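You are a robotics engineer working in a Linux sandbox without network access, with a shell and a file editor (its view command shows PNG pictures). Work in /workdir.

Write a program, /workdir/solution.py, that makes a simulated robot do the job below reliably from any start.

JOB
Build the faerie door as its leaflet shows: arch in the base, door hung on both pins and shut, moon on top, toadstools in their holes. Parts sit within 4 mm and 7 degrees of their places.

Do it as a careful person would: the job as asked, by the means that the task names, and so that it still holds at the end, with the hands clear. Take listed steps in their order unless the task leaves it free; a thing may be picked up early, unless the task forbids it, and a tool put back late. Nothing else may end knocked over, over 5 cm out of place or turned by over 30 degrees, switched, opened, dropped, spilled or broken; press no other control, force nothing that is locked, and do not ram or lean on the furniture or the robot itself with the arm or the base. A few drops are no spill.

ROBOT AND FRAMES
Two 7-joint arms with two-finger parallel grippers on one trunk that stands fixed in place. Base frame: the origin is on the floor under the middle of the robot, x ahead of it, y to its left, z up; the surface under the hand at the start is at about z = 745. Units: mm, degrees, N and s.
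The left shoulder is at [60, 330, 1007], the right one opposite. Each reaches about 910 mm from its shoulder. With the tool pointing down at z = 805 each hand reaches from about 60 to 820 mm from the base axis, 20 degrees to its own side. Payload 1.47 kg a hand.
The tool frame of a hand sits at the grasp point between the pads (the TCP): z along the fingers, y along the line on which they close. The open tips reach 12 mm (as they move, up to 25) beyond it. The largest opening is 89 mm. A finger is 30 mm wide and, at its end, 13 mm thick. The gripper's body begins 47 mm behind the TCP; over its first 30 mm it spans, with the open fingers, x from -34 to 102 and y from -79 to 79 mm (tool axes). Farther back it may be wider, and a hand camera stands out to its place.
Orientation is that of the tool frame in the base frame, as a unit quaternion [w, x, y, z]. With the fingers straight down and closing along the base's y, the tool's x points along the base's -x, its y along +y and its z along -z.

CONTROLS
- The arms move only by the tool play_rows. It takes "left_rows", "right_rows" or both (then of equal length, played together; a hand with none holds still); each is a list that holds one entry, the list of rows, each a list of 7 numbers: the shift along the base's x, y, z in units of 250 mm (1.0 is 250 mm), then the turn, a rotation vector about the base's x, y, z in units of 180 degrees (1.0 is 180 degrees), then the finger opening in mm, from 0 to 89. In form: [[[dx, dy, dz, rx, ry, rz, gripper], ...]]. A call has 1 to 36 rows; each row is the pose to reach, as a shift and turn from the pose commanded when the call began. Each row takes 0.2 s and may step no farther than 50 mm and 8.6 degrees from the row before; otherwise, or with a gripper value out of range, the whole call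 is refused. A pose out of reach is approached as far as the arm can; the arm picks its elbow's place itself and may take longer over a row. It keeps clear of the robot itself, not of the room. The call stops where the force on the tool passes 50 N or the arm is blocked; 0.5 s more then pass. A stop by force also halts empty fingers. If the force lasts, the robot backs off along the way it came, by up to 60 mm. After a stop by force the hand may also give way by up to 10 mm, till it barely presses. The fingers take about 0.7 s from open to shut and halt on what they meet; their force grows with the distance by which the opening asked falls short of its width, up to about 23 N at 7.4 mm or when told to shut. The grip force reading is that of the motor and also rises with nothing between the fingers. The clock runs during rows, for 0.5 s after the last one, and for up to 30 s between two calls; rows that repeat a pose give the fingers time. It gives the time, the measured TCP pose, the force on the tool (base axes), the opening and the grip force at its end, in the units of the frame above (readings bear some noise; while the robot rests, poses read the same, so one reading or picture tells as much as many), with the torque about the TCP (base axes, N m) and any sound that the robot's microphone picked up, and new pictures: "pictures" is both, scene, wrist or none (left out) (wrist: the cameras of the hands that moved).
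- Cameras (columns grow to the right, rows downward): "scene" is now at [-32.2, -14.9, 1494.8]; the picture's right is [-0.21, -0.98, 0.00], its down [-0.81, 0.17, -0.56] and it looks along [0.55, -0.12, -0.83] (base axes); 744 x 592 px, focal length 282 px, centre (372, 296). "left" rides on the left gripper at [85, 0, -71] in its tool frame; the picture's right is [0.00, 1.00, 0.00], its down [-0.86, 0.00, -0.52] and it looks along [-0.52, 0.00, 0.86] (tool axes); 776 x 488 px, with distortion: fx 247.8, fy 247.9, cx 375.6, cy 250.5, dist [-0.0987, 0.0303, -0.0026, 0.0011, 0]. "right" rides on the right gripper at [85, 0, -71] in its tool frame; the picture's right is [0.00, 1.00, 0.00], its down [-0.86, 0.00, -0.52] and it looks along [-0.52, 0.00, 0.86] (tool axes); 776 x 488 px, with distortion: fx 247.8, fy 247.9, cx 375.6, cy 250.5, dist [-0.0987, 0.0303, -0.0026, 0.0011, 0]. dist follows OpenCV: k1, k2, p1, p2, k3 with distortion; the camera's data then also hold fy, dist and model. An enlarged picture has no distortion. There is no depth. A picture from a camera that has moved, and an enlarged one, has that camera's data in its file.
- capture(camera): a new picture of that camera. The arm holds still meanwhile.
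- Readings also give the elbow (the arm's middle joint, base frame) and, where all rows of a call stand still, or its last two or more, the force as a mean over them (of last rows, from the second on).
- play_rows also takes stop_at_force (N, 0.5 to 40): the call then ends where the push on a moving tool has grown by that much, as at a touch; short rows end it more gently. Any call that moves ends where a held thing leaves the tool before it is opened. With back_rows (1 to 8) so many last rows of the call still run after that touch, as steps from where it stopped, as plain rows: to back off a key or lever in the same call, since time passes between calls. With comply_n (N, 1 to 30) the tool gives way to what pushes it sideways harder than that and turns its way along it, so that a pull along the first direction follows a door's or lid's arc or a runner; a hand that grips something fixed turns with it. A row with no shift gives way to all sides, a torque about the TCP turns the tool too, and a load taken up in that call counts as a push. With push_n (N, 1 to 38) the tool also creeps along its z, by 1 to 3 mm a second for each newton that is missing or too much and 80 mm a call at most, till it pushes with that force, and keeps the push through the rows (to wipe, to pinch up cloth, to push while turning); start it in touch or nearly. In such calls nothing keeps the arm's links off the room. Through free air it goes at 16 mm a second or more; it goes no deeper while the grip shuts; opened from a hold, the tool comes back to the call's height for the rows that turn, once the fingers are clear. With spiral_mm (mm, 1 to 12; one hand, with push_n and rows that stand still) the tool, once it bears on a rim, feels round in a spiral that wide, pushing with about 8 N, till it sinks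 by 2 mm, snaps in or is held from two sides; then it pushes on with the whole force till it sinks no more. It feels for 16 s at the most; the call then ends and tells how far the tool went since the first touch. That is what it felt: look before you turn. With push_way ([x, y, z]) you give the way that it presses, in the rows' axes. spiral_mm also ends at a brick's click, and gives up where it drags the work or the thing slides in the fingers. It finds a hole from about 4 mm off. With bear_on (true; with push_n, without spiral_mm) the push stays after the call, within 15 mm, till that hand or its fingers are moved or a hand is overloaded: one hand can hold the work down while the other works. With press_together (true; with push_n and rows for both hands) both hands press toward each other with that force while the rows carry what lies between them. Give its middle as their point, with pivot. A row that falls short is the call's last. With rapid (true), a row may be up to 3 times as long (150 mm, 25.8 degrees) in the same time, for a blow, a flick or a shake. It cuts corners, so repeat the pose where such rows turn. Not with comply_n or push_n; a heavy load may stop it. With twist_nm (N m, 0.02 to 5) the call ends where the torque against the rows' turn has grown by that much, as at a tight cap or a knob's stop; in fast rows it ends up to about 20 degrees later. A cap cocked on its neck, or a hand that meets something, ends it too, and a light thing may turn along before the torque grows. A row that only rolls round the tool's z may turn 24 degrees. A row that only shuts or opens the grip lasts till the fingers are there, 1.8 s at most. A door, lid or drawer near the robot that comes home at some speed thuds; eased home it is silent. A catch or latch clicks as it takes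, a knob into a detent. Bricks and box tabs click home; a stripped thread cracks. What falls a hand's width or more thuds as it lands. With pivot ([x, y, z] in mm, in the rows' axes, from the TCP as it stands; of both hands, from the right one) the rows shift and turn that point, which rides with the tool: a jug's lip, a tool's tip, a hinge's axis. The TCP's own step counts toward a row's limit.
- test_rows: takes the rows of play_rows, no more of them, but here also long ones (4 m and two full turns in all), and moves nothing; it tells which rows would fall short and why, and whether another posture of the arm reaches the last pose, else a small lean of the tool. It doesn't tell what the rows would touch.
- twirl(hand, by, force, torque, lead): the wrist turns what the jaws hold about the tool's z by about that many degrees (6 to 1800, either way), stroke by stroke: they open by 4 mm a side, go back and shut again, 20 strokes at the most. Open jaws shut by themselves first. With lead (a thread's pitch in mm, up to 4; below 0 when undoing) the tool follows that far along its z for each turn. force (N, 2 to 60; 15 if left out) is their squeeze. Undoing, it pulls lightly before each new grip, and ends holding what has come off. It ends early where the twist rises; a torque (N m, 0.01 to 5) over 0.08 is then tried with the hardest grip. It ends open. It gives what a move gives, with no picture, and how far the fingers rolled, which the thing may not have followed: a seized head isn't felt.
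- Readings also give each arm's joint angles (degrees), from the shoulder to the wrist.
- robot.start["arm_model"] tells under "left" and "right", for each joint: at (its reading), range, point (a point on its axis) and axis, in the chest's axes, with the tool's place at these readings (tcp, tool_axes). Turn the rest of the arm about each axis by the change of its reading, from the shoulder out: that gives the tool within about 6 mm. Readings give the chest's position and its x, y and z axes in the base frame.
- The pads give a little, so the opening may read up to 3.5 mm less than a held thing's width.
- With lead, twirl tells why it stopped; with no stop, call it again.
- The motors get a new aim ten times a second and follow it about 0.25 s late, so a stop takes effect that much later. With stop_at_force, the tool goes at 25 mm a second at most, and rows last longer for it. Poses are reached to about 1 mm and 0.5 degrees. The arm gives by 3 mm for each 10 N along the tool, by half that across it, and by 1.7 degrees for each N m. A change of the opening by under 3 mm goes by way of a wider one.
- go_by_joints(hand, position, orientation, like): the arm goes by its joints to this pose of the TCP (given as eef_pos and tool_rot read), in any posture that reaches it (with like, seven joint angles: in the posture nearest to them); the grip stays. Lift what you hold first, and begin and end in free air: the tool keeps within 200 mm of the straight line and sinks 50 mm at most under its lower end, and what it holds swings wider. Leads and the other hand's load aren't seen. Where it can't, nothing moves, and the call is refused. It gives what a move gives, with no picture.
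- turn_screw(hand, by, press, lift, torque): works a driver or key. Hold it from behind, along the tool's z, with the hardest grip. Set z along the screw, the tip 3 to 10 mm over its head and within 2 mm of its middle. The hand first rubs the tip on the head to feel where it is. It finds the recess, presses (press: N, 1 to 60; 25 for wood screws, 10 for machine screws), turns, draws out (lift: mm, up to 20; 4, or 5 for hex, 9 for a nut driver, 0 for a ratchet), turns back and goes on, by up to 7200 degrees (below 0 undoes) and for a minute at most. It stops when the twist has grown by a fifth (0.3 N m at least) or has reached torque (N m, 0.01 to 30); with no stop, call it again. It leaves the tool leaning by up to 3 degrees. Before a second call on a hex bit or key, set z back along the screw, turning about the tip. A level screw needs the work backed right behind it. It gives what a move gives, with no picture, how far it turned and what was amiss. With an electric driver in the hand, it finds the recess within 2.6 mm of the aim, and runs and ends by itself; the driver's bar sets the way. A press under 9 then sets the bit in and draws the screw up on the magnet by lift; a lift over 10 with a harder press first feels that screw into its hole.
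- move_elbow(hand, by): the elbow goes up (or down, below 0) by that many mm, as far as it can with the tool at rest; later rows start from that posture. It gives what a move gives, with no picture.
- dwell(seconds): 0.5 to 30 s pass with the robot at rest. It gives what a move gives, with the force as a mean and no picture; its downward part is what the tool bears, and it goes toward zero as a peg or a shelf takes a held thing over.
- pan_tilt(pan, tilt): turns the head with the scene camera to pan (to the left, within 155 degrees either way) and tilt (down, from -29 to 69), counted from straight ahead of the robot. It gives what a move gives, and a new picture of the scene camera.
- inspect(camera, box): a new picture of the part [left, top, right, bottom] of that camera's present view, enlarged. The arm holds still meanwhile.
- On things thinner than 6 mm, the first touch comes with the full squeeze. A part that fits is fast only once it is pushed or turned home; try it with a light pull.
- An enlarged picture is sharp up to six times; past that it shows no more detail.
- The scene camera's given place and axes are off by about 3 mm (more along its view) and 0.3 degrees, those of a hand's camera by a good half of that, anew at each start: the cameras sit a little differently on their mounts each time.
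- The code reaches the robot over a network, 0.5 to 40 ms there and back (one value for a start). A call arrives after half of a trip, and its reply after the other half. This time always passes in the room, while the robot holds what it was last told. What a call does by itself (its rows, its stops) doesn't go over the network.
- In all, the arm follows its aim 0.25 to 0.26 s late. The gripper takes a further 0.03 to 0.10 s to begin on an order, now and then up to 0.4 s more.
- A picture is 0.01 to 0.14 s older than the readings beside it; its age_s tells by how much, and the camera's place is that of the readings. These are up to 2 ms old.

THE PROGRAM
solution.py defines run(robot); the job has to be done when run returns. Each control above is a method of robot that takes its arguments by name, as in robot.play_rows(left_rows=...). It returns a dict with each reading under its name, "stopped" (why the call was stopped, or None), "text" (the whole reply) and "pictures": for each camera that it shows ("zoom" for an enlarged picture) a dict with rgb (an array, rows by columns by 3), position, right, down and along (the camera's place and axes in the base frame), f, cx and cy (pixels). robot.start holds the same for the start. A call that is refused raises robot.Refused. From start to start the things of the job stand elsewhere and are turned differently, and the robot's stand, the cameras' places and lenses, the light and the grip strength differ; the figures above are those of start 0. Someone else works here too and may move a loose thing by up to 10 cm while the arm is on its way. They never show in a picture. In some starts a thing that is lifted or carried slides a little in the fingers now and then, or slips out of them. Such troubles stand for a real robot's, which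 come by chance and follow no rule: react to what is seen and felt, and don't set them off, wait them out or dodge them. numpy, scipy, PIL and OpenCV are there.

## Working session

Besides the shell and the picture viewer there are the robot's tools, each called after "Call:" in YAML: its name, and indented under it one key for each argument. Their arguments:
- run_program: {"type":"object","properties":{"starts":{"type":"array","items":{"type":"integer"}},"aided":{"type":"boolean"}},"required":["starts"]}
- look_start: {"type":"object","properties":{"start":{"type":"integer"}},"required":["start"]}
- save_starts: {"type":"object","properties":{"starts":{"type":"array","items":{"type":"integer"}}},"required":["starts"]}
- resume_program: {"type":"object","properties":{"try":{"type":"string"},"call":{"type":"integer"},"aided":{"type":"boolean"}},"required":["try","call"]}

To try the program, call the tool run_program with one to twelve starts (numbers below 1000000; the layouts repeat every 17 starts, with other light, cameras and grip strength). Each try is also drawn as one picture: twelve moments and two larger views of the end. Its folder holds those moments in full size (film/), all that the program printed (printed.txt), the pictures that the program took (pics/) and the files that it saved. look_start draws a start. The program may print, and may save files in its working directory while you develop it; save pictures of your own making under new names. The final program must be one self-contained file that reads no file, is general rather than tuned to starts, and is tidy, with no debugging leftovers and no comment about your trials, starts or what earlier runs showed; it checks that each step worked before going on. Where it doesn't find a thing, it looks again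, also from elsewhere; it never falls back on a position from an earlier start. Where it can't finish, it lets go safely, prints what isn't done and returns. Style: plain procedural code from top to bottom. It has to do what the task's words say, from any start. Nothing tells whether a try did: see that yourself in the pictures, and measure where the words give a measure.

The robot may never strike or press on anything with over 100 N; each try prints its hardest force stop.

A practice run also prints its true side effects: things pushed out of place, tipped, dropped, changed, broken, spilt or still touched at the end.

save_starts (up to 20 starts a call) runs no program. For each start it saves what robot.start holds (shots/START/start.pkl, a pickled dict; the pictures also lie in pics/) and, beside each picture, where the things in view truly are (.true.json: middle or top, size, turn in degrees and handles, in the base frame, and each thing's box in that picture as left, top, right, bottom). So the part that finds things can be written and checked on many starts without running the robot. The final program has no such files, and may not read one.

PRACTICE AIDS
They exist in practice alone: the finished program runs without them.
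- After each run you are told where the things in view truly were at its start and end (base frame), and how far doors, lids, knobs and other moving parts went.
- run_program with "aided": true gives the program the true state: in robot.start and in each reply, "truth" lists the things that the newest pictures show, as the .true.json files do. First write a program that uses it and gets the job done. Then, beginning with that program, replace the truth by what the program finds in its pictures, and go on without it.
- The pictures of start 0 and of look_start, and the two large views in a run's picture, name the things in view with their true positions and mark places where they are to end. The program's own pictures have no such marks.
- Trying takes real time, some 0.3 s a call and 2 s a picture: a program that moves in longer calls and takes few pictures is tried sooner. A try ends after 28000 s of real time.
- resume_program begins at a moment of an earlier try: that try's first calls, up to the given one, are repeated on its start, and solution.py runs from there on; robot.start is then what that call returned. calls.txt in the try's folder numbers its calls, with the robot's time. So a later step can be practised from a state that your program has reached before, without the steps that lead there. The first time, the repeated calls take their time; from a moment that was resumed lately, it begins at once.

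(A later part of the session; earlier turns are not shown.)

```bash
cd /workdir && cat dev/src/50_looking.py dev/src/60_planning.py
```

```text
# ---------------------------------------------------------------- looking

PARTS = ('arch', 'door', 'moon', 'red', 'purple')
WHITE = {}  # for each camera: the table's colour
MOUNT = {}  # for each camera: the correction of its given pose


def camera_pose(picture):
    left, _, right = np.linalg.svd(np.array([picture['right'], picture['down'], picture['along']]).T)
    return pose(picture['position'], left @ right)


def camera_on_tool(hand):
    start = STATE['robot'].start
    w, x, y, z = start[hand + '_tool_rot']
    return inverse(pose(start[hand + '_eef_pos'], Rotation.from_quat([x, y, z, w]).as_matrix())) @ camera_pose(start['pictures'][hand])


def photograph(camera, points, margin=15):
    """An enlarged picture of the points, with some mm around them."""
    lens = STATE['robot'].start['pictures'][camera]
    eye = STATE['scene'] if camera == 'scene' else tool(camera) @ camera_on_tool(camera)
    local = apply(inverse(eye), points)
    depth = np.maximum(local[:, 2:], 40)
    flat = np.vstack([(local[:, :2] + side * margin) / depth for side in (-1, 1)]).clip(-1.3, 1.3)
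    k1, k2 = lens.get('dist', (0, 0))[:2]
    r2 = (flat ** 2).sum(axis=1, keepdims=True)
    size = np.array(lens['rgb'].shape[1::-1])
    pixels = (flat * (1 + k1 * r2 + k2 * r2 ** 2) * lens['f'] + (lens['cx'], lens['cy'])).clip(0, size)
    half = size / 2 * np.clip((np.ptp(pixels, axis=0) / size).max(), 1 / 6, 1)
    centre = np.clip((pixels.min(axis=0) + pixels.max(axis=0)) / 2, half, size - half)
    box = np.rint([*(centre - half), *(centre + half)]).astype(int).tolist()
    picture = command('inspect', camera=camera, box=box)['pictures']['zoom']
    shot = dict(rgb=cv2.GaussianBlur(np.float32(picture['rgb']), (0, 0), 0.8), f=picture['f'], maps={},
                camera=camera_pose(picture) @ MOUNT[camera], centre=np.array([picture['cx'], picture['cy']]) - 0.5,
                hands=[(hand_shape(round(STATE[hand + '_grip_width'])), tool(hand)) for hand in HANDS])
    if camera not in WHITE:
        WHITE[camera] = table_colour(shot)
    shot['rgb'] /= WHITE[camera]
    return shot


def table_colour(shot):
    grid = apply(WORLD['table'], [(x, y, 0) for x in range(-350, 351, 10) for y in range(-220, 221, 10)])
    pixels = project(shot, grid)[0]
    u, v = np.rint(pixels[framed(shot, pixels)]).astype(int).T
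    colours = shot['rgb'][v, u]
    greyness = colours.min(axis=1) / (colours.max(axis=1) + 1)
    colours = colours[greyness >= min(0.75, np.percentile(greyness, 85))]
    return np.median(colours[colours.sum(axis=1) >= np.percentile(colours.sum(axis=1), 40)], axis=0)


def corners(name, T=None):
    return apply(WORLD[name] if T is None else T, SHAPES[name]['corners'])


def in_the_way(name, supports=True):
    """The other things that may hide some of this one."""
    names = PARTS + (('base', 'board') if supports else ())
    return ([(SHAPES[n], WORLD[n]) for n in names if n != name and n in WORLD]
            + [(SHAPES[n], tool(hand) @ G) for hand, (n, G) in HELD.items() if n != name])


def viewpoint(hand, middle, distance, sights, name=None, lean=10):
    """Takes the hand to where its camera sees the middle from a new side. Gives whether it could."""
    lens, now, options = camera_on_tool(hand)[:3, 3], joints(hand), []
    spot = lens + distance * np.array([-0.36, 0, 0.93])
    probes = apply(WORLD[name], painted(SHAPES[name])[:60, :3]) if name in WORLD else middle[None]
    for yaw, tilt, back in product(range(0, 360, 30), (-15, 0, 15, 30, 45), (0, 50, 110)):
        R = turn(Z, yaw) @ DOWN @ turn(Y, -tilt)
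        T = pose(middle - R @ (spot + back * unit(spot - lens)), R)
        sight = unit(apply(T, lens) - middle)
        sameness = max([0] + [45 - angle(sight, earlier) for earlier in sights])
        options.append((sameness + 0.15 * back + 0.4 * abs(tilt - lean), T, sight))
    options.sort(key=lambda option: option[0])
    scored = []
    for cost, T, sight in options:
        if scored and cost > min(score[0] for score in scored) and len(scored) > 5:
            break
        q = posture(hand, T)
        if q is not None and room(hand, T, q, 89, HELD.get(hand)) > 12:
            covered = hidden(probes, apply(T, lens), in_the_way(name, False)).mean()
            scored.append((cost + 0.05 * abs(q - now).max() + 60 * covered, T, sight))
    for _, T, sight in sorted(scored, key=lambda score: score[0])[:4]:
        if travel(hand, T):
            sights.append(sight)
            return True
    return False


def views(hand, name, leans=(10, 10), margin=20):
    """Pictures of a thing from several sides."""
    shape, sights = SHAPES[name], []
    middle, distance = apply(WORLD[name], shape['middle']), 165 + 0.9 * shape['radius']
    return [photograph(hand, corners(name), margin) for lean in leans if viewpoint(hand, middle, distance, sights, name, lean)]


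def nearest_hand(point):
    """The hand to look with: the one that is out already, unless the point is far from it."""
    def cost(hand):
        distance = np.linalg.norm((point - forward(hand, joints(hand))[1][0])[:2])
        return max(distance, 600) + 0.1 * distance + 60 * (apart(tool(hand), PARKED[hand])[0] < 20)
    return min(HANDS, key=cost)


def measure(name, T, shots, reaches=(6, 3, 1.5, 1), doubt=(20,) * 6, axes=np.eye(3)):
    """Fits a thing to pictures. Gives its pose, and from 0 to 1 how sure it is that the thing is there."""
    others = in_the_way(name)
    T, met, _ = fit(SHAPES[name], T, shots, reaches, doubt, axes, others)
    return T, met * min(1, colour_share(SHAPES[name], T, shots, others) / 0.7)


def rests(name, T):
    """Whether a part at T would touch something without sinking into the table or the leaflet."""
    points = apply(T, SHAPES[name]['points'])
    gap = {n: least_gap(SHAPES[n], WORLD[n], points) for n in WORLD if n not in (name, 'unknown', 'clutter', 'walls')}
    return min(gap.values()) < 8 and gap['table'] > -6 and gap.get('leaflet', 0) > -8


def search(name, shots, points):
    """The likeliest pose of a part near any of the points, however it lies, and how sure that is."""
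    shape, others, found = SHAPES[name], in_the_way(name, False), [(None, 0)]
    skin = shape['skin'][shape['skin'][:, 6] == shape['paint'], :3]
    if 'leaflet' in WORLD:
        points = points[gaps(SHAPES['leaflet'], apply(inverse(WORLD['leaflet']), points)) > 6]
    for spot in colour_spots(shape, shots, points, others, 5):
        Rs = Rotation.from_quat(RANDOM.normal(size=(1500, 4))).as_matrix()
        ps = spot - np.einsum('nij,nj->ni', Rs, RANDOM.choice(skin, len(Rs)))
        for guess, _ in climb(shape, Rs, ps, shots, others):
            for spin in (0, 180) if name in ('arch', 'door') else (0,):
                T, sure = measure(name, guess @ pose(R=turn(Z, spin)), shots, (8, 4, 2, 1.5))
                found.append((T, sure * (1 if rests(name, T) else 0.4)))
        if max(sure for _, sure in found) > 0.5:
            break
    return max(found, key=lambda candidate: candidate[1])


def search_flat(name, shots, z, yaws):
    """The likeliest pose of a thing that stands flat at height z, and how sure that is."""
    Rs = np.array([turn(Z, yaw) for yaw in RANDOM.uniform(*yaws, 2500)])
    ps = RANDOM.uniform((280, -480, z), (900, 480, z), (len(Rs), 3))
    found = []
    for guess, score in climb(SHAPES[name], Rs, ps, shots, in_the_way(name, False), np.array([X, Y]), np.array([Z])):
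        for spin in (0, 180):
            T = guess @ pose(R=turn(Z, spin))
            if yaws[0] <= np.degrees(np.arctan2(T[1, 0], T[0, 0])) <= yaws[1]:
                T, sure = measure(name, T, shots, (16, 8, 4, 2), (20, 20, 0.3, 0.03, 0.03, 10))
                found.append((T, sure * min(1, max(score, 0) / 0.6)))
    return max(found + [(None, 0)], key=lambda candidate: candidate[1])


def grid_around(T, half_width, half_depth, step=8):
    """Points over the table around a pose."""
    xs, ys = np.arange(-half_width, half_width + 1, step), np.arange(-half_depth, half_depth + 1, step)
    return apply(T, list(product(xs, ys, (6, 16, 35, 60, 80, 120))))


def set_board(T):
    WORLD.update(board=T, table=T, clutter=pose(T[:3, 3]))


def scene_picture(pan, tilt):
    """Both arms out of the way, and the table as the head sees it."""
    for hand in HANDS:
        park(hand)
    STATE['scene'] = camera_pose(command('pan_tilt', pan=pan, tilt=tilt)['pictures']['scene'])
    return photograph('scene', apply(WORLD['table'], list(product((-450, 450), (-250, 380), (0, 220)))), 0)


def find_furniture():
    """The board, the base and the leaflet, roughly, from the head."""
    for pan, tilt in ((0, 54), (-12, 50), (12, 58)):
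        shots = [scene_picture(pan, tilt)]
        z = WORLD['table'][2, 3]
        found = dict(board=search_flat('board', shots, z, (-175, -5)), base=search_flat('base', shots, z + 9, (-180, 180)),
                     leaflet=search_flat('leaflet', shots, z, (-150, -30)))
        WORLD.update({name: T for name, (T, sure) in found.items() if sure > 0.15})
        if all(name in WORLD for name in found):
            break
    if 'board' not in WORLD or 'base' not in WORLD:
        raise Setback('the board or the base is not to be seen')
    set_board(WORLD['board'])
    return shots[0]


def calibrate(hand, doubt):
    """Finds how a camera sits on its hand, from pictures of the base taken at several turns and leans."""
    shots = views(hand, 'base', (0, 35, 0, 35))
    T, met, correction = fit(SHAPES['base'], WORLD['base'], shots, (16, 8, 4, 2, 1.5, 1), doubt, mount=1)
    if met < 0.35:
        raise Setback(f'the {hand} camera does not see the base')
    WORLD['base'], MOUNT[hand] = T, MOUNT[hand] @ correction


def overview(hand):
    """Wide pictures of the board and the table around it, from above."""
    shots, sights = [], []
    for x in (-120, 120, 0):
        middle = apply(WORLD['board'], (x, 0, 20))
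        if viewpoint(hand, middle, 340, sights, lean=0):
            shots.append(photograph(hand, apply(WORLD['board'], list(product((x - 230, x + 230), (-220, 220), (0,)))), 0))
    return shots


def find_parts(shots):
    """Confirms each part where it was last seen, or else searches the whole table for it."""
    for name in ('door', 'red', 'purple', 'moon', 'arch'):
        if any(name == held for held, _ in HELD.values()):
            continue
        T, sure = measure(name, WORLD[name], shots, (8, 4, 2, 1.5)) if name in WORLD else (None, 0)
        if sure < 0.4:
            T, sure = max((T, sure), search(name, shots, grid_around(WORLD['board'], 400, 300)), key=lambda found: found[1])
        WORLD.pop(name, None)
        if sure > 0.15:
            WORLD[name] = T


def survey():
    """Looks over the whole table from a safe height."""
    for hand in HANDS:
        rise(hand)
    WORLD['unknown'] = WORLD['table']
    shots = overview(nearest_hand(WORLD['board'][:3, 3]))
    del WORLD['unknown']
    set_board(measure('board', WORLD['board'], shots, (16, 8, 4, 2))[0])
    scene = scene_picture(RANDOM.uniform(-8, 8), 54)
    correction = fit(SHAPES['board'], WORLD['board'], [scene], (16, 8, 4, 2), (0.01,) * 6, others=in_the_way('board'), mount=3)[2]
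    MOUNT['scene'], scene['camera'] = MOUNT['scene'] @ correction, scene['camera'] @ correction
    shots.append(scene)
    if 'leaflet' in WORLD:
        WORLD['leaflet'] = measure('leaflet', WORLD['leaflet'], [scene], (16, 8, 4), (20, 20, 0.3, 0.03, 0.03, 10))[0]
    T, sure = measure('base', WORLD['base'], shots, (8, 4, 2), (5, 5, 0.1, 0.03, 0.03, 3))
    if sure < 0.3:
        T, sure = search_flat('base', shots, WORLD['base'][2, 3], (-180, 180))
    WORLD['base'] = T if sure > 0.2 else WORLD['base']
    find_parts(shots)


def locate(name):
    """Measures a thing from close by; if it is not where it was, looks around it and then over the whole table."""
    for _ in range(5):
        if name in WORLD:
            before = WORLD[name]
            hand = nearest_hand(before[:3, 3])
            shots = views(hand, name) or views(other_hand(hand), name)
            T, sure = measure(name, before, shots) if shots else (None, 0)
            if sure < 0.45 and shots and name in PARTS:
                ground = pose((*apply(before, SHAPES[name]['middle'])[:2], WORLD['table'][2, 3]))
                T, sure = max((T, sure), search(name, shots, grid_around(ground, 100, 100, 5)), key=lambda found: found[1])
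            if sure > 0.3:
                WORLD[name] = T
                if len(shots) > 1 and np.linalg.norm(corners(name).mean(axis=0) - corners(name, before).mean(axis=0)) < 25:
                    return
                continue
        survey()
    raise Setback(f'the {name} is not to be found')


# ---------------------------------------------------------------- choosing grasps and places

# Ways to hold each part: the middle between the pads, the closing axis, the width, how far the tips best reach
# past the middle, how far the hand may lean about that axis from over the part's top, and a cost.
GRIPS = dict(arch=[((0, 0, 139), Y, 16, 24, 40, 0), ((45, 0, 80), X, 22, 7, 180, 10), ((-45, 0, 80), X, 22, 7, 180, 15)],
             door=[((0, 0, 98), Y, 6, 18, 40, 0), ((0, 0, 47), X, 74, 4, 180, 10)],
             moon=[((0, 0, 7), Y, 14, 4, 120, 0), ((0, 0, 22), Y, 11, 10, 180, 6), ((0, 0, 30), X, 40, 18, 180, 6)],
             red=[((0, 0, 62.7), X, 48, 16, 180, 0)], purple=[((0, 0, 48), X, 36, 16, 180, 0)])
FREE_SPOTS = [(-30, -70), (20, -20), (30, -90), (-30, 10), (130, -35), (-130, -105), (0, 70), (130, 50)]


@lru_cache(maxsize=None)
def grasps(name):
    """All tool poses in a part's frame that put enough of the pads on it."""
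    found, skin = [], SHAPES[name]['skin']
    for grip, (middle, axis, width, best_depth, most_lean, cost) in enumerate(GRIPS[name]):
        side, tip = (skin[:, :3] - middle) @ axis, fingertip(width)
        touch = (abs(abs(side) - width / 2) < 0.8) & (np.sign(side) * (skin[:, 3:6] @ axis) > 0.8)
        variants = []
        for lean, depth, aside in product(range(-most_lean, most_lean + 1, 10), np.array([1, 0.7, 0.5, 0.35, 0.2, 0]) * best_depth,
                                          (0, -5, 5, -10, 10)):
            R = turn(axis, lean) @ np.array([np.cross(axis, -Z), axis, -Z]).T
            T = pose(middle + R @ (aside, 0, depth - tip), R)
            x, _, z = apply(inverse(T), skin[touch, :3]).T
            covered = ((abs(x) < 15) & (z < tip - 0.7) & (z > tip - 37)).sum()
            variants.append((T, covered, lean, 0.3 * (best_depth - depth + abs(aside))))
        most = max(covered for _, covered, _, _ in variants)
        for (T, covered, lean, penalty), spin in product(variants, (0, 180)):
            T = T @ pose(R=turn(Z, spin))
            hinges_unseen = name in ('arch', 'door') and T[0, 0] > 0.5
            if covered > 0.25 * most:
                found.append(dict(T=T, width=width, kind=(grip, lean, spin),
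                                  cost=cost + penalty + 30 * (1 - covered / most) + 12 * hinges_unseen))
    return sorted(found, key=lambda grasp: grasp['cost'])


def hung(degrees):
    """The door on its pins and opened so far, in the arch's frame."""
    return pose(HINGE_ON_ARCH, turn(Z, -degrees)) @ pose(-HINGE_ON_DOOR)


def place(host, seat, depth, aside=(0, 0, 0), cost=0):
    """A part's seat in a host's frame. It is lowered by depth, after coming in from aside."""
    return dict(host=host, seat=seat, depth=depth, aside=np.array(aside, float), cost=cost)


def homes(name):
    """Where the leaflet has each part."""
    if name == 'arch':
        return [place('base', pose((0, 32, 12)), 16)]
    if name == 'door':
        return [place('arch', hung(a), 15.5, (0, -20, 0), 0.1 * abs(a - 70)) for a in range(50, 111, 10)]
    if name == 'moon':
        return [place('arch', pose((0, 0, 150.3), turn(Z, spin)), 11.5) for spin in (0, 180)]
    hole = (68, -26, 12) if name == 'red' else (-73.9, -28, 12)
    return [place('base', pose(hole, turn(Z, spin)), 16) for spin in range(0, 360, 20)]


def on_board(name, lean):
    """Free spots on the board for a part that leans so far."""
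    R = turn(X, lean)
    middle, lowest = R @ SHAPES[name]['middle'], (SHAPES[name]['corners'] @ R.T)[:, 2].min()
    return [place('board', pose((*spot, 9), turn(Z, spin)) @ pose((-middle[0], -middle[1], -lowest), R), 0, cost=i)
            for i, spot in enumerate(FREE_SPOTS) for spin in range(0, 360, 45)]


def stands(name):
    """Where a part can stand upright, to be taken anew."""
    if name == 'moon':
        return on_board(name, 0)
    spot = dict(arch=(-130, 70, 9), door=(-130, -40, 9), red=(100, -95.2, 9), purple=(170, -95.2, 9))[name]
    return [place('board', pose(spot, turn(Z, spin)), 12) for spin in range(0, 360, 20 if 'round' in SHAPES[name] else 180)]


def beds(name):
    """Where a part can lie."""
    return on_board(name, 74 if 'round' in SHAPES[name] else -90)


def raised(goal, height, aside=0):
    """A part's pose at a height over the mouth of its seat."""
    return WORLD[goal['host']] @ shifted(goal['seat'], Z * (goal['depth'] + height) + aside * goal['aside'])


def clear_of(name, grasp):
    """The tool's pose in the part's frame when drawn back till the fingers are clear of it."""
    x, _, z = apply(inverse(grasp), SHAPES[name]['points']).T
    return grasp @ pose((0, 0, z[abs(x) < 25].min() - 45))


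def opened(width):
    return min(89, width + 14)


def reaches(hand, poses, opening, **options):
    """Joint angles at the last pose, if the arm can pass through all with room to spare; else None."""
    q = None
    for T in poses:
        q = posture(hand, T, q)
        if q is None or room(hand, T, q, opening, **options) < 0:
            return None
    return q


def fits_hand(name, grasp):
    """Whether nothing but the pads would touch the part."""
    points, width = apply(inverse(grasp['T']), SHAPES[name]['points']), grasp['width']
    return all(least_gap(hand_shape(round(opening)), pose((0, 0, -back)), points) > least
               for opening, back, least in ((width + 2, 0, 0.5), (opened(width), 0, 2), (opened(width), 20, 2)))


def can_take(hand, name, T, grasp, **options):
    at, clear = T @ grasp['T'], T @ clear_of(name, grasp['T'])
    options['ignore'] = (*options.get('ignore', ()), name)
    return (reaches(hand, [at, between(at, clear, 0.4), clear], opened(grasp['width']), **options) is not None
            and reaches(hand, [at, shifted(at, 25 * Z)], grasp['width'], **options) is not None)


def can_put(hand, name, grasp, goal, **options):
    seat, load = raised(goal, -goal['depth']), (name, inverse(grasp['T']))
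    if not can_take(hand, name, seat, grasp, **options):
        return False
    ignore = (name, *options.pop('ignore', ()))
    return (reaches(hand, [seat @ grasp['T']], grasp['width'], load=load, ignore=(*ignore, goal['host']), **options) is not None
            and reaches(hand, [raised(goal, h, a) @ grasp['T'] for h, a in ((5, 0), (5, 1), (22, 1))], grasp['width'],
                        load=load, ignore=ignore, **options) is not None)


def lean_cost(tools):
    lean = np.degrees(np.arccos(np.clip(-tools[..., 2, 2], -1, 1)))
    return np.where(lean < 82, 0.3 * lean + 0.006 * lean ** 2, np.inf)


def lowest_tip(T, width):
    tips = [(x, y * (width / 2 + 6), fingertip(width) - z) for x, z in ((-16, 2.5), (-13.5, 0), (13.5, 0), (16, 2.5)) for y in (-1, 1)]
    return apply(T, tips)[:, 2].min()


def same_poses(name):
    """The poses in which a part would look just as it does."""
    T = WORLD[name]
    if 'round' not in SHAPES[name]:
        return [T]
    level = unit(np.cross(Z, T[:3, 2]))
    T = pose(T[:3, 3], np.array([level, np.cross(T[:3, 2], level), T[:3, 2]]).T) if angle(T[:3, 2], Z) > 1 else T
    return [T @ pose(R=turn(Z, spin)) for spin in range(0, 180, 15)]


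def plan_move(name, goals, tried, **options):
    """The easiest hand and grasp that take a part from where it is to one of the goals, or None."""
    floor, seats = corners(name)[:, 2].min(), np.array([raised(goal, -goal['depth']) for goal in goals])
    mouth = seats[0, 2, 3] + goals[0]['depth'] if seats[0, 2, 2] > 0.9 else WORLD['board'][2, 3] + 9
    takes, costs = [], []
    for T in same_poses(name):
        kinds = []
        for number, grasp in enumerate(grasps(name)):
            at, there = T @ grasp['T'], seats @ grasp['T']
            if (at[2, 2] > -0.3 or there[0, 2, 2] > -0.1 or kinds.count(grasp['kind']) > 1
                    or lowest_tip(at, grasp['width']) < floor + 0.8 or lowest_tip(there[0], grasp['width']) < mouth + 1.5):
                continue
            kinds.append(grasp['kind'])
            turning = np.degrees(np.arccos(np.clip((there[:, :3, :3] * at[:3, :3]).sum(axis=(1, 2)) / 2 - 0.5, -1, 1)))
            for hand in HANDS:
                takes.append((hand, T, number))
                costs.append(grasp['cost'] + lean_cost(at) + lean_cost(there) + 0.02 * turning + [goal['cost'] for goal in goals]
                             + 6 * (hand != nearest_hand(seats[0, :3, 3])) + 8 * tried.count((hand, grasp['kind'])))
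    costs, good_takes, good_puts, routes = np.reshape(costs, (-1, len(goals))), {}, {}, 0
    for take, put in zip(*np.unravel_index(np.argsort(costs, axis=None), costs.shape)):
        hand, T, number = takes[take]
        grasp, goal = grasps(name)[number], goals[put]
        if not np.isfinite(costs[take, put]) or len(good_takes) + len(good_puts) > 2000 or routes > 8:
            break
        if take not in good_takes and good_puts.get((hand, number, put), True):
            good_takes[take] = fits_hand(name, grasp) and can_take(hand, name, T, grasp, **options)
        if good_takes.get(take) and (hand, number, put) not in good_puts:
            good_puts[hand, number, put] = can_put(hand, name, grasp, goal, **options)
        if good_takes.get(take) and good_puts[hand, number, put]:
            start, end = shifted(T, 25 * Z) @ grasp['T'], raised(goal, 22, 1) @ grasp['T']
            q0, q1, now, routes = posture(hand, start), posture(hand, end), WORLD.pop(name), routes + 1
            path = q0 is not None and q1 is not None and route(hand, start, q0, end, q1, grasp['width'], (name, inverse(grasp['T'])))
            WORLD[name] = T if path else now
            if path:
                return hand, grasp, goal
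    return None


def choose_move(name, tried):
    """Straight home if that can be done; else to where the part can be taken in a better way."""
    upside_down = WORLD[name][2, 2] < -0.3
    for options in (dict(extra=6), dict(), dict(ignore=('clutter',))):
        for goals in (homes(name), stands(name)) + (beds(name),) * bool(upside_down):
            goals = [goal for goal in goals if not sits(name, WORLD[name], goal)]
            plan = goals and plan_move(name, goals, tried, **options)
            if plan:
                return plan
    return None


def sits(name, T, goal):
    """Whether a part at T is in a goal's seat."""
    seat = raised(goal, -goal['depth'])
    distance, turned = apart(T, seat)
    return distance < 2.5 and (angle(T[:3, 2], seat[:3, 2]) < 5.5 if 'round' in SHAPES[name] else turned < 4.5)


def door_angle():
    """How far the door stands open, or None if it is not down on both pins."""
    door = inverse(WORLD['arch']) @ WORLD['door']
    rings = apply(door, HINGE_ON_DOOR + np.outer((22, 72), Z)) - HINGE_ON_ARCH - np.outer((22, 72), Z)
    return -np.degrees(np.arctan2(door[1, 0], door[0, 0])) if np.linalg.norm(rings, axis=1).max() < 2.5 else None


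def at_home(name):
    if name not in WORLD or homes(name)[0]['host'] not in WORLD:
        return False
    return door_angle() is not None if name == 'door' else any(sits(name, WORLD[name], goal) for goal in homes(name))
```

```bash
cd /workdir && cat dev/src/70_job.py dev/src/90_dev.py dev/off.py dev/truth.py
```

```text
# ---------------------------------------------------------------- handling parts

NUDGES = [(0, 0), (0, 0), (1.3, 0), (-1.3, 0), (0, 1.3), (0, -1.3), (2.5, 0), (-2.5, 0)]


def set_grip(hand, opening):
    play(hand, [tool(hand)] * 6, opening)


def take(hand, name, grasp):
    """Checks from just over the part that it is still there, then grips and lifts it."""
    clear = clear_of(name, grasp['T'])
    if not travel(hand, WORLD[name] @ clear, opened(grasp['width'])):
        raise Setback(f'there is no clear path to the {name}')
    T, sure = measure(name, WORLD[name], [photograph(hand, corners(name))], (4, 2, 1), (2, 2, 0.3, 0.3, 0.3, 1))
    if sure < 0.25 or np.linalg.norm(corners(name, T) - corners(name), axis=1).max() > 4:
        raise Setback(f'the {name} is not where it was')
    WORLD[name] = T
    settle(hand, T @ clear @ pose((0, 0, 10)))
    if feel(hand, T @ grasp['T'], 3, 4):
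        settle(hand, tool(hand) @ pose((0, 0, -1)))
    else:
        settle(hand, T @ grasp['T'], stop_at_force=4)
    if apart(tool(hand), T @ grasp['T'])[0] < 4:
        set_grip(hand, 0)
    if abs(STATE[hand + '_grip_width'] - grasp['width'] + 1) > 4:
        set_grip(hand, opened(grasp['width']))
        follow(hand, line(tool(hand), T @ clear, 8))
        raise Setback(f'the fingers did not close on the {name}')
    offset = (inverse(tool(hand)) @ WORLD.pop(name) @ grasp['T'])[:3, 3]
    HELD[hand] = name, shifted(inverse(grasp['T']), offset * (1, 0, 1))
    follow(hand, line(tool(hand), shifted(tool(hand), 25 * Z), 4))


def measure_hold(hand):
    """Sees how the part sits in the fingers now; it may have slid or turned between the pads."""
    name, hold = HELD[hand]
    frame, shape = tool(hand), SHAPES[name]
    shots = [photograph(hand, corners(name, frame @ hold), 15)]
    doubt = (6, 0.7, 6, 3 if 'round' in shape else 0.7, 5, 0.7)
    down, pads = unit(-frame[2, :3] * (1, 0, 1)), pose((0, 0, 12))
    found = []
    for slide, spin in product((0, 6, 13), (0, -7, 7)):
        guess = frame @ shifted(pads, slide * down) @ pose(R=turn(Y, spin)) @ inverse(pads) @ hold
        T, sure = measure(name, guess, shots, (5, 2.5, 1.2, 1), doubt, frame[:3, :3])
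        found.append((sure - 0.002 * sum(apart(T, frame @ hold)), T))
    sure, T = max(found, key=lambda candidate: candidate[0])
    if sure > 0.2:
        HELD[hand] = name, inverse(frame) @ T
    return HELD[hand][1]


def measure_host(hand, host):
    """Sees whether the thing that the part goes into is still in its place, and just where."""
    near = corners(host) if host != 'board' else apply(tool(hand) @ HELD[hand][1], list(product((-130, 130), (-130, 130), (0,))))
    T, sure = measure(host, WORLD[host], [photograph(hand, near, 8)], (4, 2, 1), (1, 1, 0.1, 0.05, 0.05, 0.5))
    if sure > 0.2:
        WORLD[host] = T
    return sure > 0.2


def line_up(hand, goal, height, aside=0):
    """Brings the part over its seat, looking again after each large correction."""
    for _ in range(3):
        over = raised(goal, height, aside) @ inverse(measure_hold(hand))
        distance, turned = apart(tool(hand), over)
        if turned > 3:
            settle(hand, raised(goal, max(height, 12), aside) @ inverse(HELD[hand][1]), stop_at_force=5)
        settle(hand, over, stop_at_force=5)
        if distance < 2 and turned < 1.5:
            return


def lower(hand, goal):
    """Lowers the part into its seat by touch. Gives whether it went in."""
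    up = WORLD[goal['host']][:3, 2]
    for nudge in NUDGES:
        line_up(hand, goal, 4)
        aside, hold = WORLD[goal['host']][:3, :2] @ nudge, inverse(HELD[hand][1])
        top, seat = (shifted(raised(goal, height), aside) @ hold for height in (4, -goal['depth']))
        if any(nudge):
            settle(hand, top, stop_at_force=5)
        feel(hand, shifted(seat, -2.5 * up), 1.3, 3)
        left = (tool(hand)[:3, 3] - seat[:3, 3]) @ up
        if 2 < left < goal['depth'] - 4:
            feel(hand, shifted(tool(hand), -(left + 2) * up), 1, 7)
            left = (tool(hand)[:3, 3] - seat[:3, 3]) @ up
        if left < max(3, goal['depth'] - 7):
            settle(hand, shifted(tool(hand), 0.5 * up))
            return True
        play(hand, line(tool(hand), shifted(tool(hand), (top[:3, 3] - tool(hand)[:3, 3]) @ up * up), 3))
    return False


def let_go(hand):
    name, hold = HELD.pop(hand)
    WORLD[name] = tool(hand) @ hold
    set_grip(hand, opened(STATE[hand + '_grip_width']))
    follow(hand, line(tool(hand), WORLD[name] @ clear_of(name, inverse(hold)), 8))


def put(hand, goal):
    """Carries the held part to a goal and seats it there."""
    name, host = HELD[hand][0], goal['host']
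    for _ in range(3):
        if not travel(hand, raised(goal, 22, 1) @ inverse(HELD[hand][1])):
            raise Setback(f'there is no clear path for the {name}')
        if measure_host(hand, host):
            break
        locate(host)
    if goal['aside'].any():
        line_up(hand, goal, 4, 1)
    else:
        line_up(hand, goal, 10)
    if not lower(hand, goal):
        follow(hand, line(tool(hand), raised(goal, 5, 1) @ inverse(HELD[hand][1]), 4))
        raise Setback(f'the {name} does not go in')
    let_go(hand)


def put_down(hand):
    """Frees the hand safely: the part goes back to a stand or onto the board, or else straight down."""
    name, hold = HELD[hand]
    grasp = dict(T=inverse(hold), width=STATE[hand + '_grip_width'])
    goals = sorted(stands(name) + beds(name), key=lambda goal: lean_cost(raised(goal, 0) @ grasp['T']) + goal['cost'])
    goal = next((goal for goal in goals if can_put(hand, name, grasp, goal)), None)
    try:
        if goal:
            put(hand, goal)
    finally:
        if hand in HELD:
            height = corners(name, tool(hand) @ HELD[hand][1])[:, 2].min() - WORLD['table'][2, 3]
            feel(hand, shifted(tool(hand), -height * Z), 3, 4)
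            let_go(hand)


def shut_door():
    """Eases the door shut with the edge of the closed fingers."""
    start, fingers = door_angle(), hand_shape(0)['corners']
    for away, along, spin in product((10, 25, 40), (0, 20, -20), (90, -90)):
        R = turn(X, away) @ turn(Y, along) @ turn(Z, spin) @ DOWN
        tips = fingers[fingers[:, 2] > 10] @ R.T
        contact = pose((5 - tips[:, 0].mean(), -2.9 - tips[:, 1].max(), 88 - tips[:, 2].min()), R)
        sweep = [WORLD['arch'] @ hung(a) @ contact for a in np.r_[np.arange(start + 12, 12, -4), np.arange(12, -1, -1.5)]]
        back = WORLD['arch'] @ hung(12) @ contact
        coming, going = ([shifted(T, height * Z) for height in (45, 22, 0)] for T in (sweep[0], back))
        for hand in sorted(HANDS, key=lambda hand: hand != nearest_hand(back[:3, 3])):
            if (reaches(hand, coming, 0) is not None and reaches(hand, sweep[::2] + going[::-1], 0, ignore=('door',)) is not None
                    and abs(posture(hand, sweep[0]) - posture(hand, back)).max() < 170 and travel(hand, coming[0], 0)):
                play(hand, line(coming[0], sweep[0], 5), stop_at_force=5) or play(hand, sweep, stop_at_force=4)
                WORLD['door'] = WORLD['arch'] @ hung(0)
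                away = tool(hand)[:3, 3] - 10 * WORLD['arch'][:3, 1]
                follow(hand, line(tool(hand), pose(away, tool(hand)[:3, :3]), 4) + line(pose(away, tool(hand)[:3, :3]), pose(away + 45 * Z, tool(hand)[:3, :3]), 10))
                return
    raise Setback('no hand can reach the front of the door')


# ---------------------------------------------------------------- the job

def done(name):
    return at_home(name) and (name != 'door' or abs(door_angle()) < 3)


def clear_around(name):
    """Stands the nearest loose part aside."""
    loose = [n for n in PARTS if n != name and n in WORLD and not at_home(n) and not any(sits(n, WORLD[n], g) for g in stands(n))]
    spots = np.array([WORLD[name][:3, 3], raised(homes(name)[0], 0)[:3, 3]])
    for other in sorted(loose, key=lambda n: np.linalg.norm(spots - WORLD[n][:3, 3], axis=1).min()):
        locate(other)
        plan = plan_move(other, stands(other), [])
        if plan:
            take(plan[0], other, plan[1])
            return put(plan[0], plan[2])
    raise Setback(f'there is no way to move the {name}')


def recover():
    for hand in HANDS:
        try:
            if hand in HELD:
                put_down(hand)
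            rise(hand)
        except Setback as setback:
            print(setback)


def fit_part(name):
    """Does one step of the leaflet, and looks at the result. Gives whether it is done."""
    tried = []
    for _ in range(14):
        try:
            locate(name)
            if done(name):
                return True
            if at_home(name):
                shut_door()
                continue
            plan = choose_move(name, tried)
            if plan is None:
                clear_around(name)
                continue
            hand, grasp, goal = plan
            take(hand, name, grasp)
            put(hand, goal)
        except Setback as setback:
            print(f'{name}: {setback}')
            recover()
    return False


def prepare():
    """Parks the arms, finds everything and calibrates the cameras."""
    WORLD.update(table=pose((480, -40, 745)), walls=pose())
    for hand in sorted(HANDS, key=lambda hand: apart(tool(hand), PARKED[hand])[0]):
        park(hand)
    find_furniture()
    WORLD['unknown'] = WORLD['table']
    near = nearest_hand(WORLD['base'][:3, 3])
    calibrate(near, (20,) * 6)
    calibrate(other_hand(near), (0.05,) * 3 + (0.02,) * 3)
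    set_board(shifted(WORLD['board'], Z * (WORLD['base'][2, 3] - 9 - WORLD['board'][2, 3])))
    WORLD.update({name: raised(stands(name)[0], -12) for name in ('arch', 'door')})
    survey()


def unfinished():
    """A last look at the whole; gives the parts that are not as the leaflet shows."""
    shots = views(nearest_hand(WORLD['arch'][:3, 3]), 'arch', (25, 25, 25), 60)
    doubtful = []
    for name in PARTS:
        T, sure = measure(name, WORLD[name], shots, (4, 2, 1.5), (3,) * 6)
        WORLD[name] = T if sure > 0.3 else WORLD[name]
        if sure <= 0.3 or not done(name):
            doubtful.append(name)
    return doubtful


def run(robot):
    STATE.update(robot.start, robot=robot)
    GRIP.update(left=89.0, right=89.0)
    MOUNT.update(left=pose(), right=pose(), scene=pose())
    left = list(PARTS)
    try:
        prepare()
        while left and fit_part(left[0]):
            left.pop(0)
        if not left:
            left = [name for name in unfinished() if not fit_part(name)]
        for hand in HANDS:
            park(hand)
    except Setback as setback:
        print(setback)
        recover()
    print('Not done: ' + ', '.join(left) if left else 'The faerie door is built.')


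# ======== development logging
import time as _time, pickle as _pickle, os as _os, json as _json, traceback as _tb
_LOG = open('log.txt', 'w', buffering=1)
_os.makedirs('shots', exist_ok=True)
_D = dict(calls=0, depth=0, n=0, t0=_time.time())
np.set_printoptions(suppress=True, precision=1, linewidth=200)
def _d(x):
    if isinstance(x, np.ndarray) and x.shape == (4, 4):
        return f"<{x[0,3]:.1f},{x[1,3]:.1f},{x[2,3]:.1f} yaw{np.degrees(np.arctan2(x[1,0],x[0,0])):.1f} z({x[0,2]:.3f},{x[1,2]:.3f},{x[2,2]:.2f})>"
    if isinstance(x, dict):
        if 'rgb' in x: return f"#{x.get('n')}"
        if 'kind' in x: return f"grasp{x['kind']}c{x['cost']:.0f}{_d(x['T'])}"
        if 'host' in x: return f"goal({x['host']}{_d(x['seat'])})"
        return '{' + ','.join(f'{k}={_d(v)}' for k, v in list(x.items())[:3]) + '}' if 'planes' not in x else 'shape'
    if isinstance(x, (list, tuple)): return '[' + ','.join(_d(v) for v in x[:6]) + (f'..{len(x)}' if len(x) > 6 else '') + ']'
    if isinstance(x, np.ndarray): return str(x) if x.size < 8 else f'arr{x.shape}'
    if isinstance(x, float): return f'{x:.2f}'
    return str(x)
def _log(*a): print(f"{_D['calls']:3d} {_time.time()-_D['t0']:4.0f}s " + ' ' * _D['depth'], *a, file=_LOG)
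def _wrap(name, enter=True, nargs=3):
    f = globals()[name]
    def g(*a, **k):
        if enter: _log(name, *[_d(x) for x in a[:nargs]], k or '')
        _D['depth'] += 1; t = _time.time()
        try: r = f(*a, **k)
        except Setback as e:
            _log('!!', name, e); raise
        finally: _D['depth'] -= 1
        if not enter: _log(name, *[_d(x) for x in a[:nargs]], '->', _d(r), f'({_time.time()-t:.1f}s)')
        elif r is not None: _log(name, '->', _d(r))
        return r
    globals()[name] = g
for _n in 'take put lower let_go put_down shut_door locate survey calibrate clear_around fit_part unfinished recover line_up'.split(): _wrap(_n, nargs=3)
for _n in 'search search_flat plan_move door_angle'.split(): _wrap(_n, False, 1)
_route = route
def route(*a, **k):
    t = _time.time(); r = _route(*a, **k)
    if r is None or _time.time() - t > 1.5: _log('route', _d(a[1]), _d(a[3]), r and len(r), f'{_time.time()-t:.1f}s')
    return r
_OFF = dict(base=(0,0,14),arch=(0,-6.3,81),door=(-8,-5,56.5),moon=(0,0,18),red=(0,0,38),purple=(0,0,29),board=(0,0,10.5),leaflet=(0,0,132.5))
_NAMES = {'mossy base':'base','stone arch':'arch','teal faerie door':'door','gold moon topper':'moon','red toadstool':'red','purple toadstool':'purple','faerie door project board':'board','door leaflet':'leaflet'}
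def _truth(name, T):
    for t in _D.get('truth') or ():
        if _NAMES.get(t['name']) == name and T is not None:
            return f"ERR{apply(T,_OFF[name])-t['centre']} tilt{angle(T[:3,2],Z):.1f}/{t['tilt']} yaw{(np.degrees(np.arctan2(T[1,0],T[0,0]))-t['yaw']+180)%360-180:.1f}"
    return ''
_measure = measure
def measure(name, T, shots, *a, **k):
    r = _measure(name, T, shots, *a, **k)
    import sys
    who = sys._getframe(1).f_code.co_name
    if who not in ('search', 'measure_hold', 'search_flat'):
        _log('measure', name, _d(shots), _d(r[0]), f'sure {r[1]:.2f} moved {np.array(apart(T, r[0]))}', _truth(name, r[0]))
        _pickle.dump((name, r[0], [s['n'] for s in shots], dict(WORLD)), open('fits.pkl', 'ab'))
    _D.setdefault('sures', []).append(round(r[1], 2))
    return r
_hold = measure_hold
def measure_hold(hand):
    name, G = HELD[hand]; _D['sures'] = []
    r = _hold(hand)
    _log('hold', name, f"#{_D['n']}", 'shift', r[:3,3]-G[:3,3], 'turn', turn_vector(r[:3,:3]@G[:3,:3].T), _D['sures'], _truth(name, tool(hand) @ r))
    _pickle.dump((name, tool(hand) @ r, [_D['n']], dict(WORLD)), open('fits.pkl', 'ab'))
    return r
_photograph = photograph
def photograph(camera, *a, **k):
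    s = _photograph(camera, *a, **k); _D['n'] += 1; s['n'] = _D['n']
    _pickle.dump(dict(jpg=cv2.imencode('.png', _D['raw'])[1], white=WHITE[camera], camera=s['camera'], f=s['f'], centre=s['centre'], cam=camera, mount=MOUNT[camera],
                      hands=[(round(STATE[h + '_grip_width']), tool(h)) for h in HANDS], world=dict(WORLD), held=dict(HELD), truth=_D.get('truth')), open(f"shots/{s['n']}.pkl", 'wb'))
    if camera != 'scene':
        e = apart(s['camera'] @ inverse(MOUNT[camera]), tool(camera) @ camera_on_tool(camera))
        if e[0] > .5 or e[1] > .2: _log('camera lag', np.array(e))
    return s
_command = command
def command(control, **k):
    _D['calls'] += 1
    r = _command(control, **k)
    if control == 'inspect':
        _D['raw'] = r['pictures']['zoom']['rgb']; _D['truth'] = r.get('truth')
    if 'heard' in r.get('text', ''): _log('HEARD', r['text'][r['text'].index('heard'):][:60].split('\n')[0])
    return r
_play = play
def play(hand, poses, opening=None, **k):
    r = _play(hand, poses, opening, **k)
    q = joints(hand); e = tool(hand)[:3,3] - poses[-1][:3,3]
    _log('play', hand[0], len(poses), _d(poses[-1]), 'e', e, f'{apart(tool(hand), poses[-1])[1]:.1f}', 'F', np.array(STATE[hand + '_wrist_force']), 'w', STATE[hand + '_grip_width'], 'q', q.round().astype(int), k.get('stop_at_force', ''), r or '')
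    return r
_run = run
def run(robot):
    try: _run(robot)
    except Exception:
        _tb.print_exc(file=_LOG); print(_tb.format_exc()[-900:])
    _log('mounts', {c: (M[:3,3], turn_vector(M[:3,:3]).round(2).tolist()) for c, M in MOUNT.items()})
    print('calls', _D['calls'], 'pics', _D['n'], 'clock', STATE.get('clock'), 'real', round(_time.time() - _D['t0']))
"""offline helpers"""
import sys,pickle,glob,time
sys.path.insert(0,'/workdir/dev')
exec(''.join(open(f).read() for f in sorted(glob.glob('/workdir/dev/src/[123]*.py'))))
from truth import *
np.set_printoptions(suppress=True,precision=2,linewidth=170)
def qT(pr): return pose(pr[0],pr[1])
def white_of(p):
    s=mk(p,np.ones(3))
    g=np.array([(x,y,745) for x in range(250,650,10) for y in range(-400,400,10)],float)
    px=project(s,g)[0];px=px[framed(s,px)].round().astype(int);v=s['rgb'][px[:,1],px[:,0]]
    v=v[v.min(1)>.75*v.max(1)];return np.median(v[v.sum(1)>np.percentile(v.sum(1),40)],0)
def mk(p,white,cal=np.eye(4)):
    C=np.array([p['right'],p['down'],p['along']]).T;u,_,vt=np.linalg.svd(C)
    hands=[]
    if 'L' in p: hands=[(hand_shape(round(p['wl'])),qT(p['L'])),(hand_shape(round(p['wr'])),qT(p['R']))]
    return dict(rgb=cv2.GaussianBlur(p['rgb'].astype('f4'),(0,0),0.8)/np.float32(white),camera=pose(p['position'],u@vt)@cal,f=p['f'],centre=np.array([p['cx'],p['cy']])-.5,maps={},hands=hands)
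def show(shot,items,scale=1,others=(),crop=False):
    im=(np.clip(shot['rgb']*.7,0,1)**.75*255).astype('u1')[...,::-1].copy()
    im=cv2.resize(im,None,fx=scale,fy=scale,interpolation=cv2.INTER_CUBIC);allp=[]
    for shape,T in items:
        m=match_edges(shape,T,shot,1.5,others)
        if not m: continue
        miss,w,pts,_=misfits(m,T,.6)
        px=(project(shot,pts)[0]+.5)*scale-.5;allp.append(px)
        for (u,v),ww,b in zip(px,w,m['border']):
            cv2.circle(im,(int(u*8),int(v*8)),8,((0,255,0) if ww>.25 else (0,0,255)) if b else (255,160,0),-1,cv2.LINE_AA,3)
    if crop and allp:
        p=np.vstack(allp);a=np.maximum(p.min(0)-15,0).astype(int);b=(p.max(0)+15).astype(int);im=im[a[1]:b[1],a[0]:b[0]]
    return im
def sheet(ims,cols,out='/tmp/a.png',w=600,h=450):
    M=np.zeros((h*((len(ims)+cols-1)//cols),w*cols,3),'u1')
    for k,i in enumerate(ims):
        s=min(w/i.shape[1],h/i.shape[0]);i=cv2.resize(i,(int(i.shape[1]*s),int(i.shape[0]*s)),interpolation=cv2.INTER_AREA if s<1 else cv2.INTER_CUBIC)
        M[h*(k//cols):h*(k//cols)+i.shape[0],w*(k%cols):w*(k%cols)+i.shape[1]]=i
    cv2.imwrite(out,M)
def desc(T): return f"{T[:3,3].round(1)} rv{turn_vector(T[:3,:3]).round(1)}"
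def load7(s):
    import json
    d=pickle.load(open(f'/workdir/runs/007_start{s}/out.pkl','rb'))
    W={'scene':white_of(d['scenez']),'left':white_of(d['L10']),'right':white_of(d['R-10'])}
    th=sum([json.load(open(f'/workdir/shots/{s}/pics/000_{c}.true.json'))['things'] for c in ('scene','left','right')],[])
    return d,W,truth_poses(th,globals())
def find_flat(name,shots,z,yaws,others=()):
    shape=SHAPES[name];n=1500
    Rs=Rotation.from_euler('z',RANDOM.uniform(*yaws,(n,1)),degrees=True).as_matrix()
    ps=np.c_[RANDOM.uniform(300,900 if name=='leaflet' else 700,n),RANDOM.uniform(-400,400,n),np.full(n,z)]
    out=[]
    for T,sc in climb(shape,Rs,ps,shots,others,np.array([X,Y]),np.array([Z])):
        for Tw in (T,T@pose(R=turn(Z,180)))[:1+(name=='base')]:
            F,q,_=fit(shape,Tw,shots,(16,8,4,2),(20,20,.3,.03,.03,10),others=others);out.append((q*sc,sc,q,F))
    return sorted(out,key=lambda o:-o[0])
import numpy as np
NAMES={'mossy base':'base','stone arch':'arch','teal faerie door':'door','gold moon topper':'moon','red toadstool':'red','purple toadstool':'purple','faerie door project board':'board','door leaflet':'leaflet'}
OFF=dict(base=(0,0,14),arch=(0,-5,81),door=(-8,-5,56.5),moon=(0,0,18),red=(0,0,38),purple=(0,0,29),board=(0,0,10.5),leaflet=(0,0,132.5))
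def truth_poses(things,g):
    out={}
    for t in things:
        n=NAMES.get(t['name'])
        if n and t['tilt']<3:
            R=g['turn'](g['Z'],t['yaw']); out[n]=g['pose'](np.array(t['centre'])-R@OFF[n],R)
    return out
```

Call:
run_program:
  starts: [3]
  aided: true

```text
start 3: the program ran to its end; ended at 1341 s after 683 calls; force stops 0; side effects: none; picture: runs/009_start3/film.png
truly, at the start (base frame, mm): mossy base middle [504.0, -144.0, 768.0], turned 127.0 degrees; stone arch middle [486.0, 98.0, 835.0], turned -90.0 degrees; teal faerie door middle [378.0, 105.0, 810.0], turned -90.0 degrees; gold moon topper middle [235.0, -71.0, 763.0], turned 49.0 degrees; red toadstool middle [326.0, -48.0, 792.0], turned 18.0 degrees; purple toadstool middle [311.0, 36.0, 783.0], turned 171.0 degrees; purple t-shirt middle [431.0, -538.0, 783.0]; laundry tray middle [427.0, -530.0, 772.0], turned -90.0 degrees; faerie door project board middle [424.0, -32.0, 755.0], turned -90.0 degrees
truly, at the end (base frame, mm): mossy base middle [504.0, -144.0, 768.0], turned 127.0 degrees; stone arch middle [490.0, -155.0, 848.0], turned 127.0 degrees; teal faerie door middle [552.0, -156.0, 840.0], turned 55.0 degrees; gold moon topper middle [353.0, -3.0, 772.0], turned 46.0 degrees; red toadstool middle [329.0, -133.0, 792.0], turned 15.0 degrees; purple toadstool middle [330.0, -202.0, 783.0], turned 171.0 degrees; folded green t-shirt middle [407.0, 405.0, 776.0], turned -89.0 degrees; folded green t-shirt middle [417.0, 410.0, 755.0], turned -91.0 degrees; purple t-shirt middle [431.0, -538.0, 783.0]; laundry tray middle [427.0, -530.0, 772.0], turned -90.0 degrees; sign letter a middle [287.0, 597.0, 751.0], turned -70.0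 degrees; half moon middle [372.0, 603.0, 751.0], turned -65.0 degrees
door: there is no clear path for the door
there is no clear path for the door
door: there is no clear path for the red
there is no clear path for the red
door: there is no clear path for the door
there is no clear path for the door
door: there is no way to move the door
door: there is no way to move the door
door: there is no way to move the door
door: there is no way to move the door
Not done: door, moon, red, purple
calls 683 pics 130 clock 1340.8 real 2308
```

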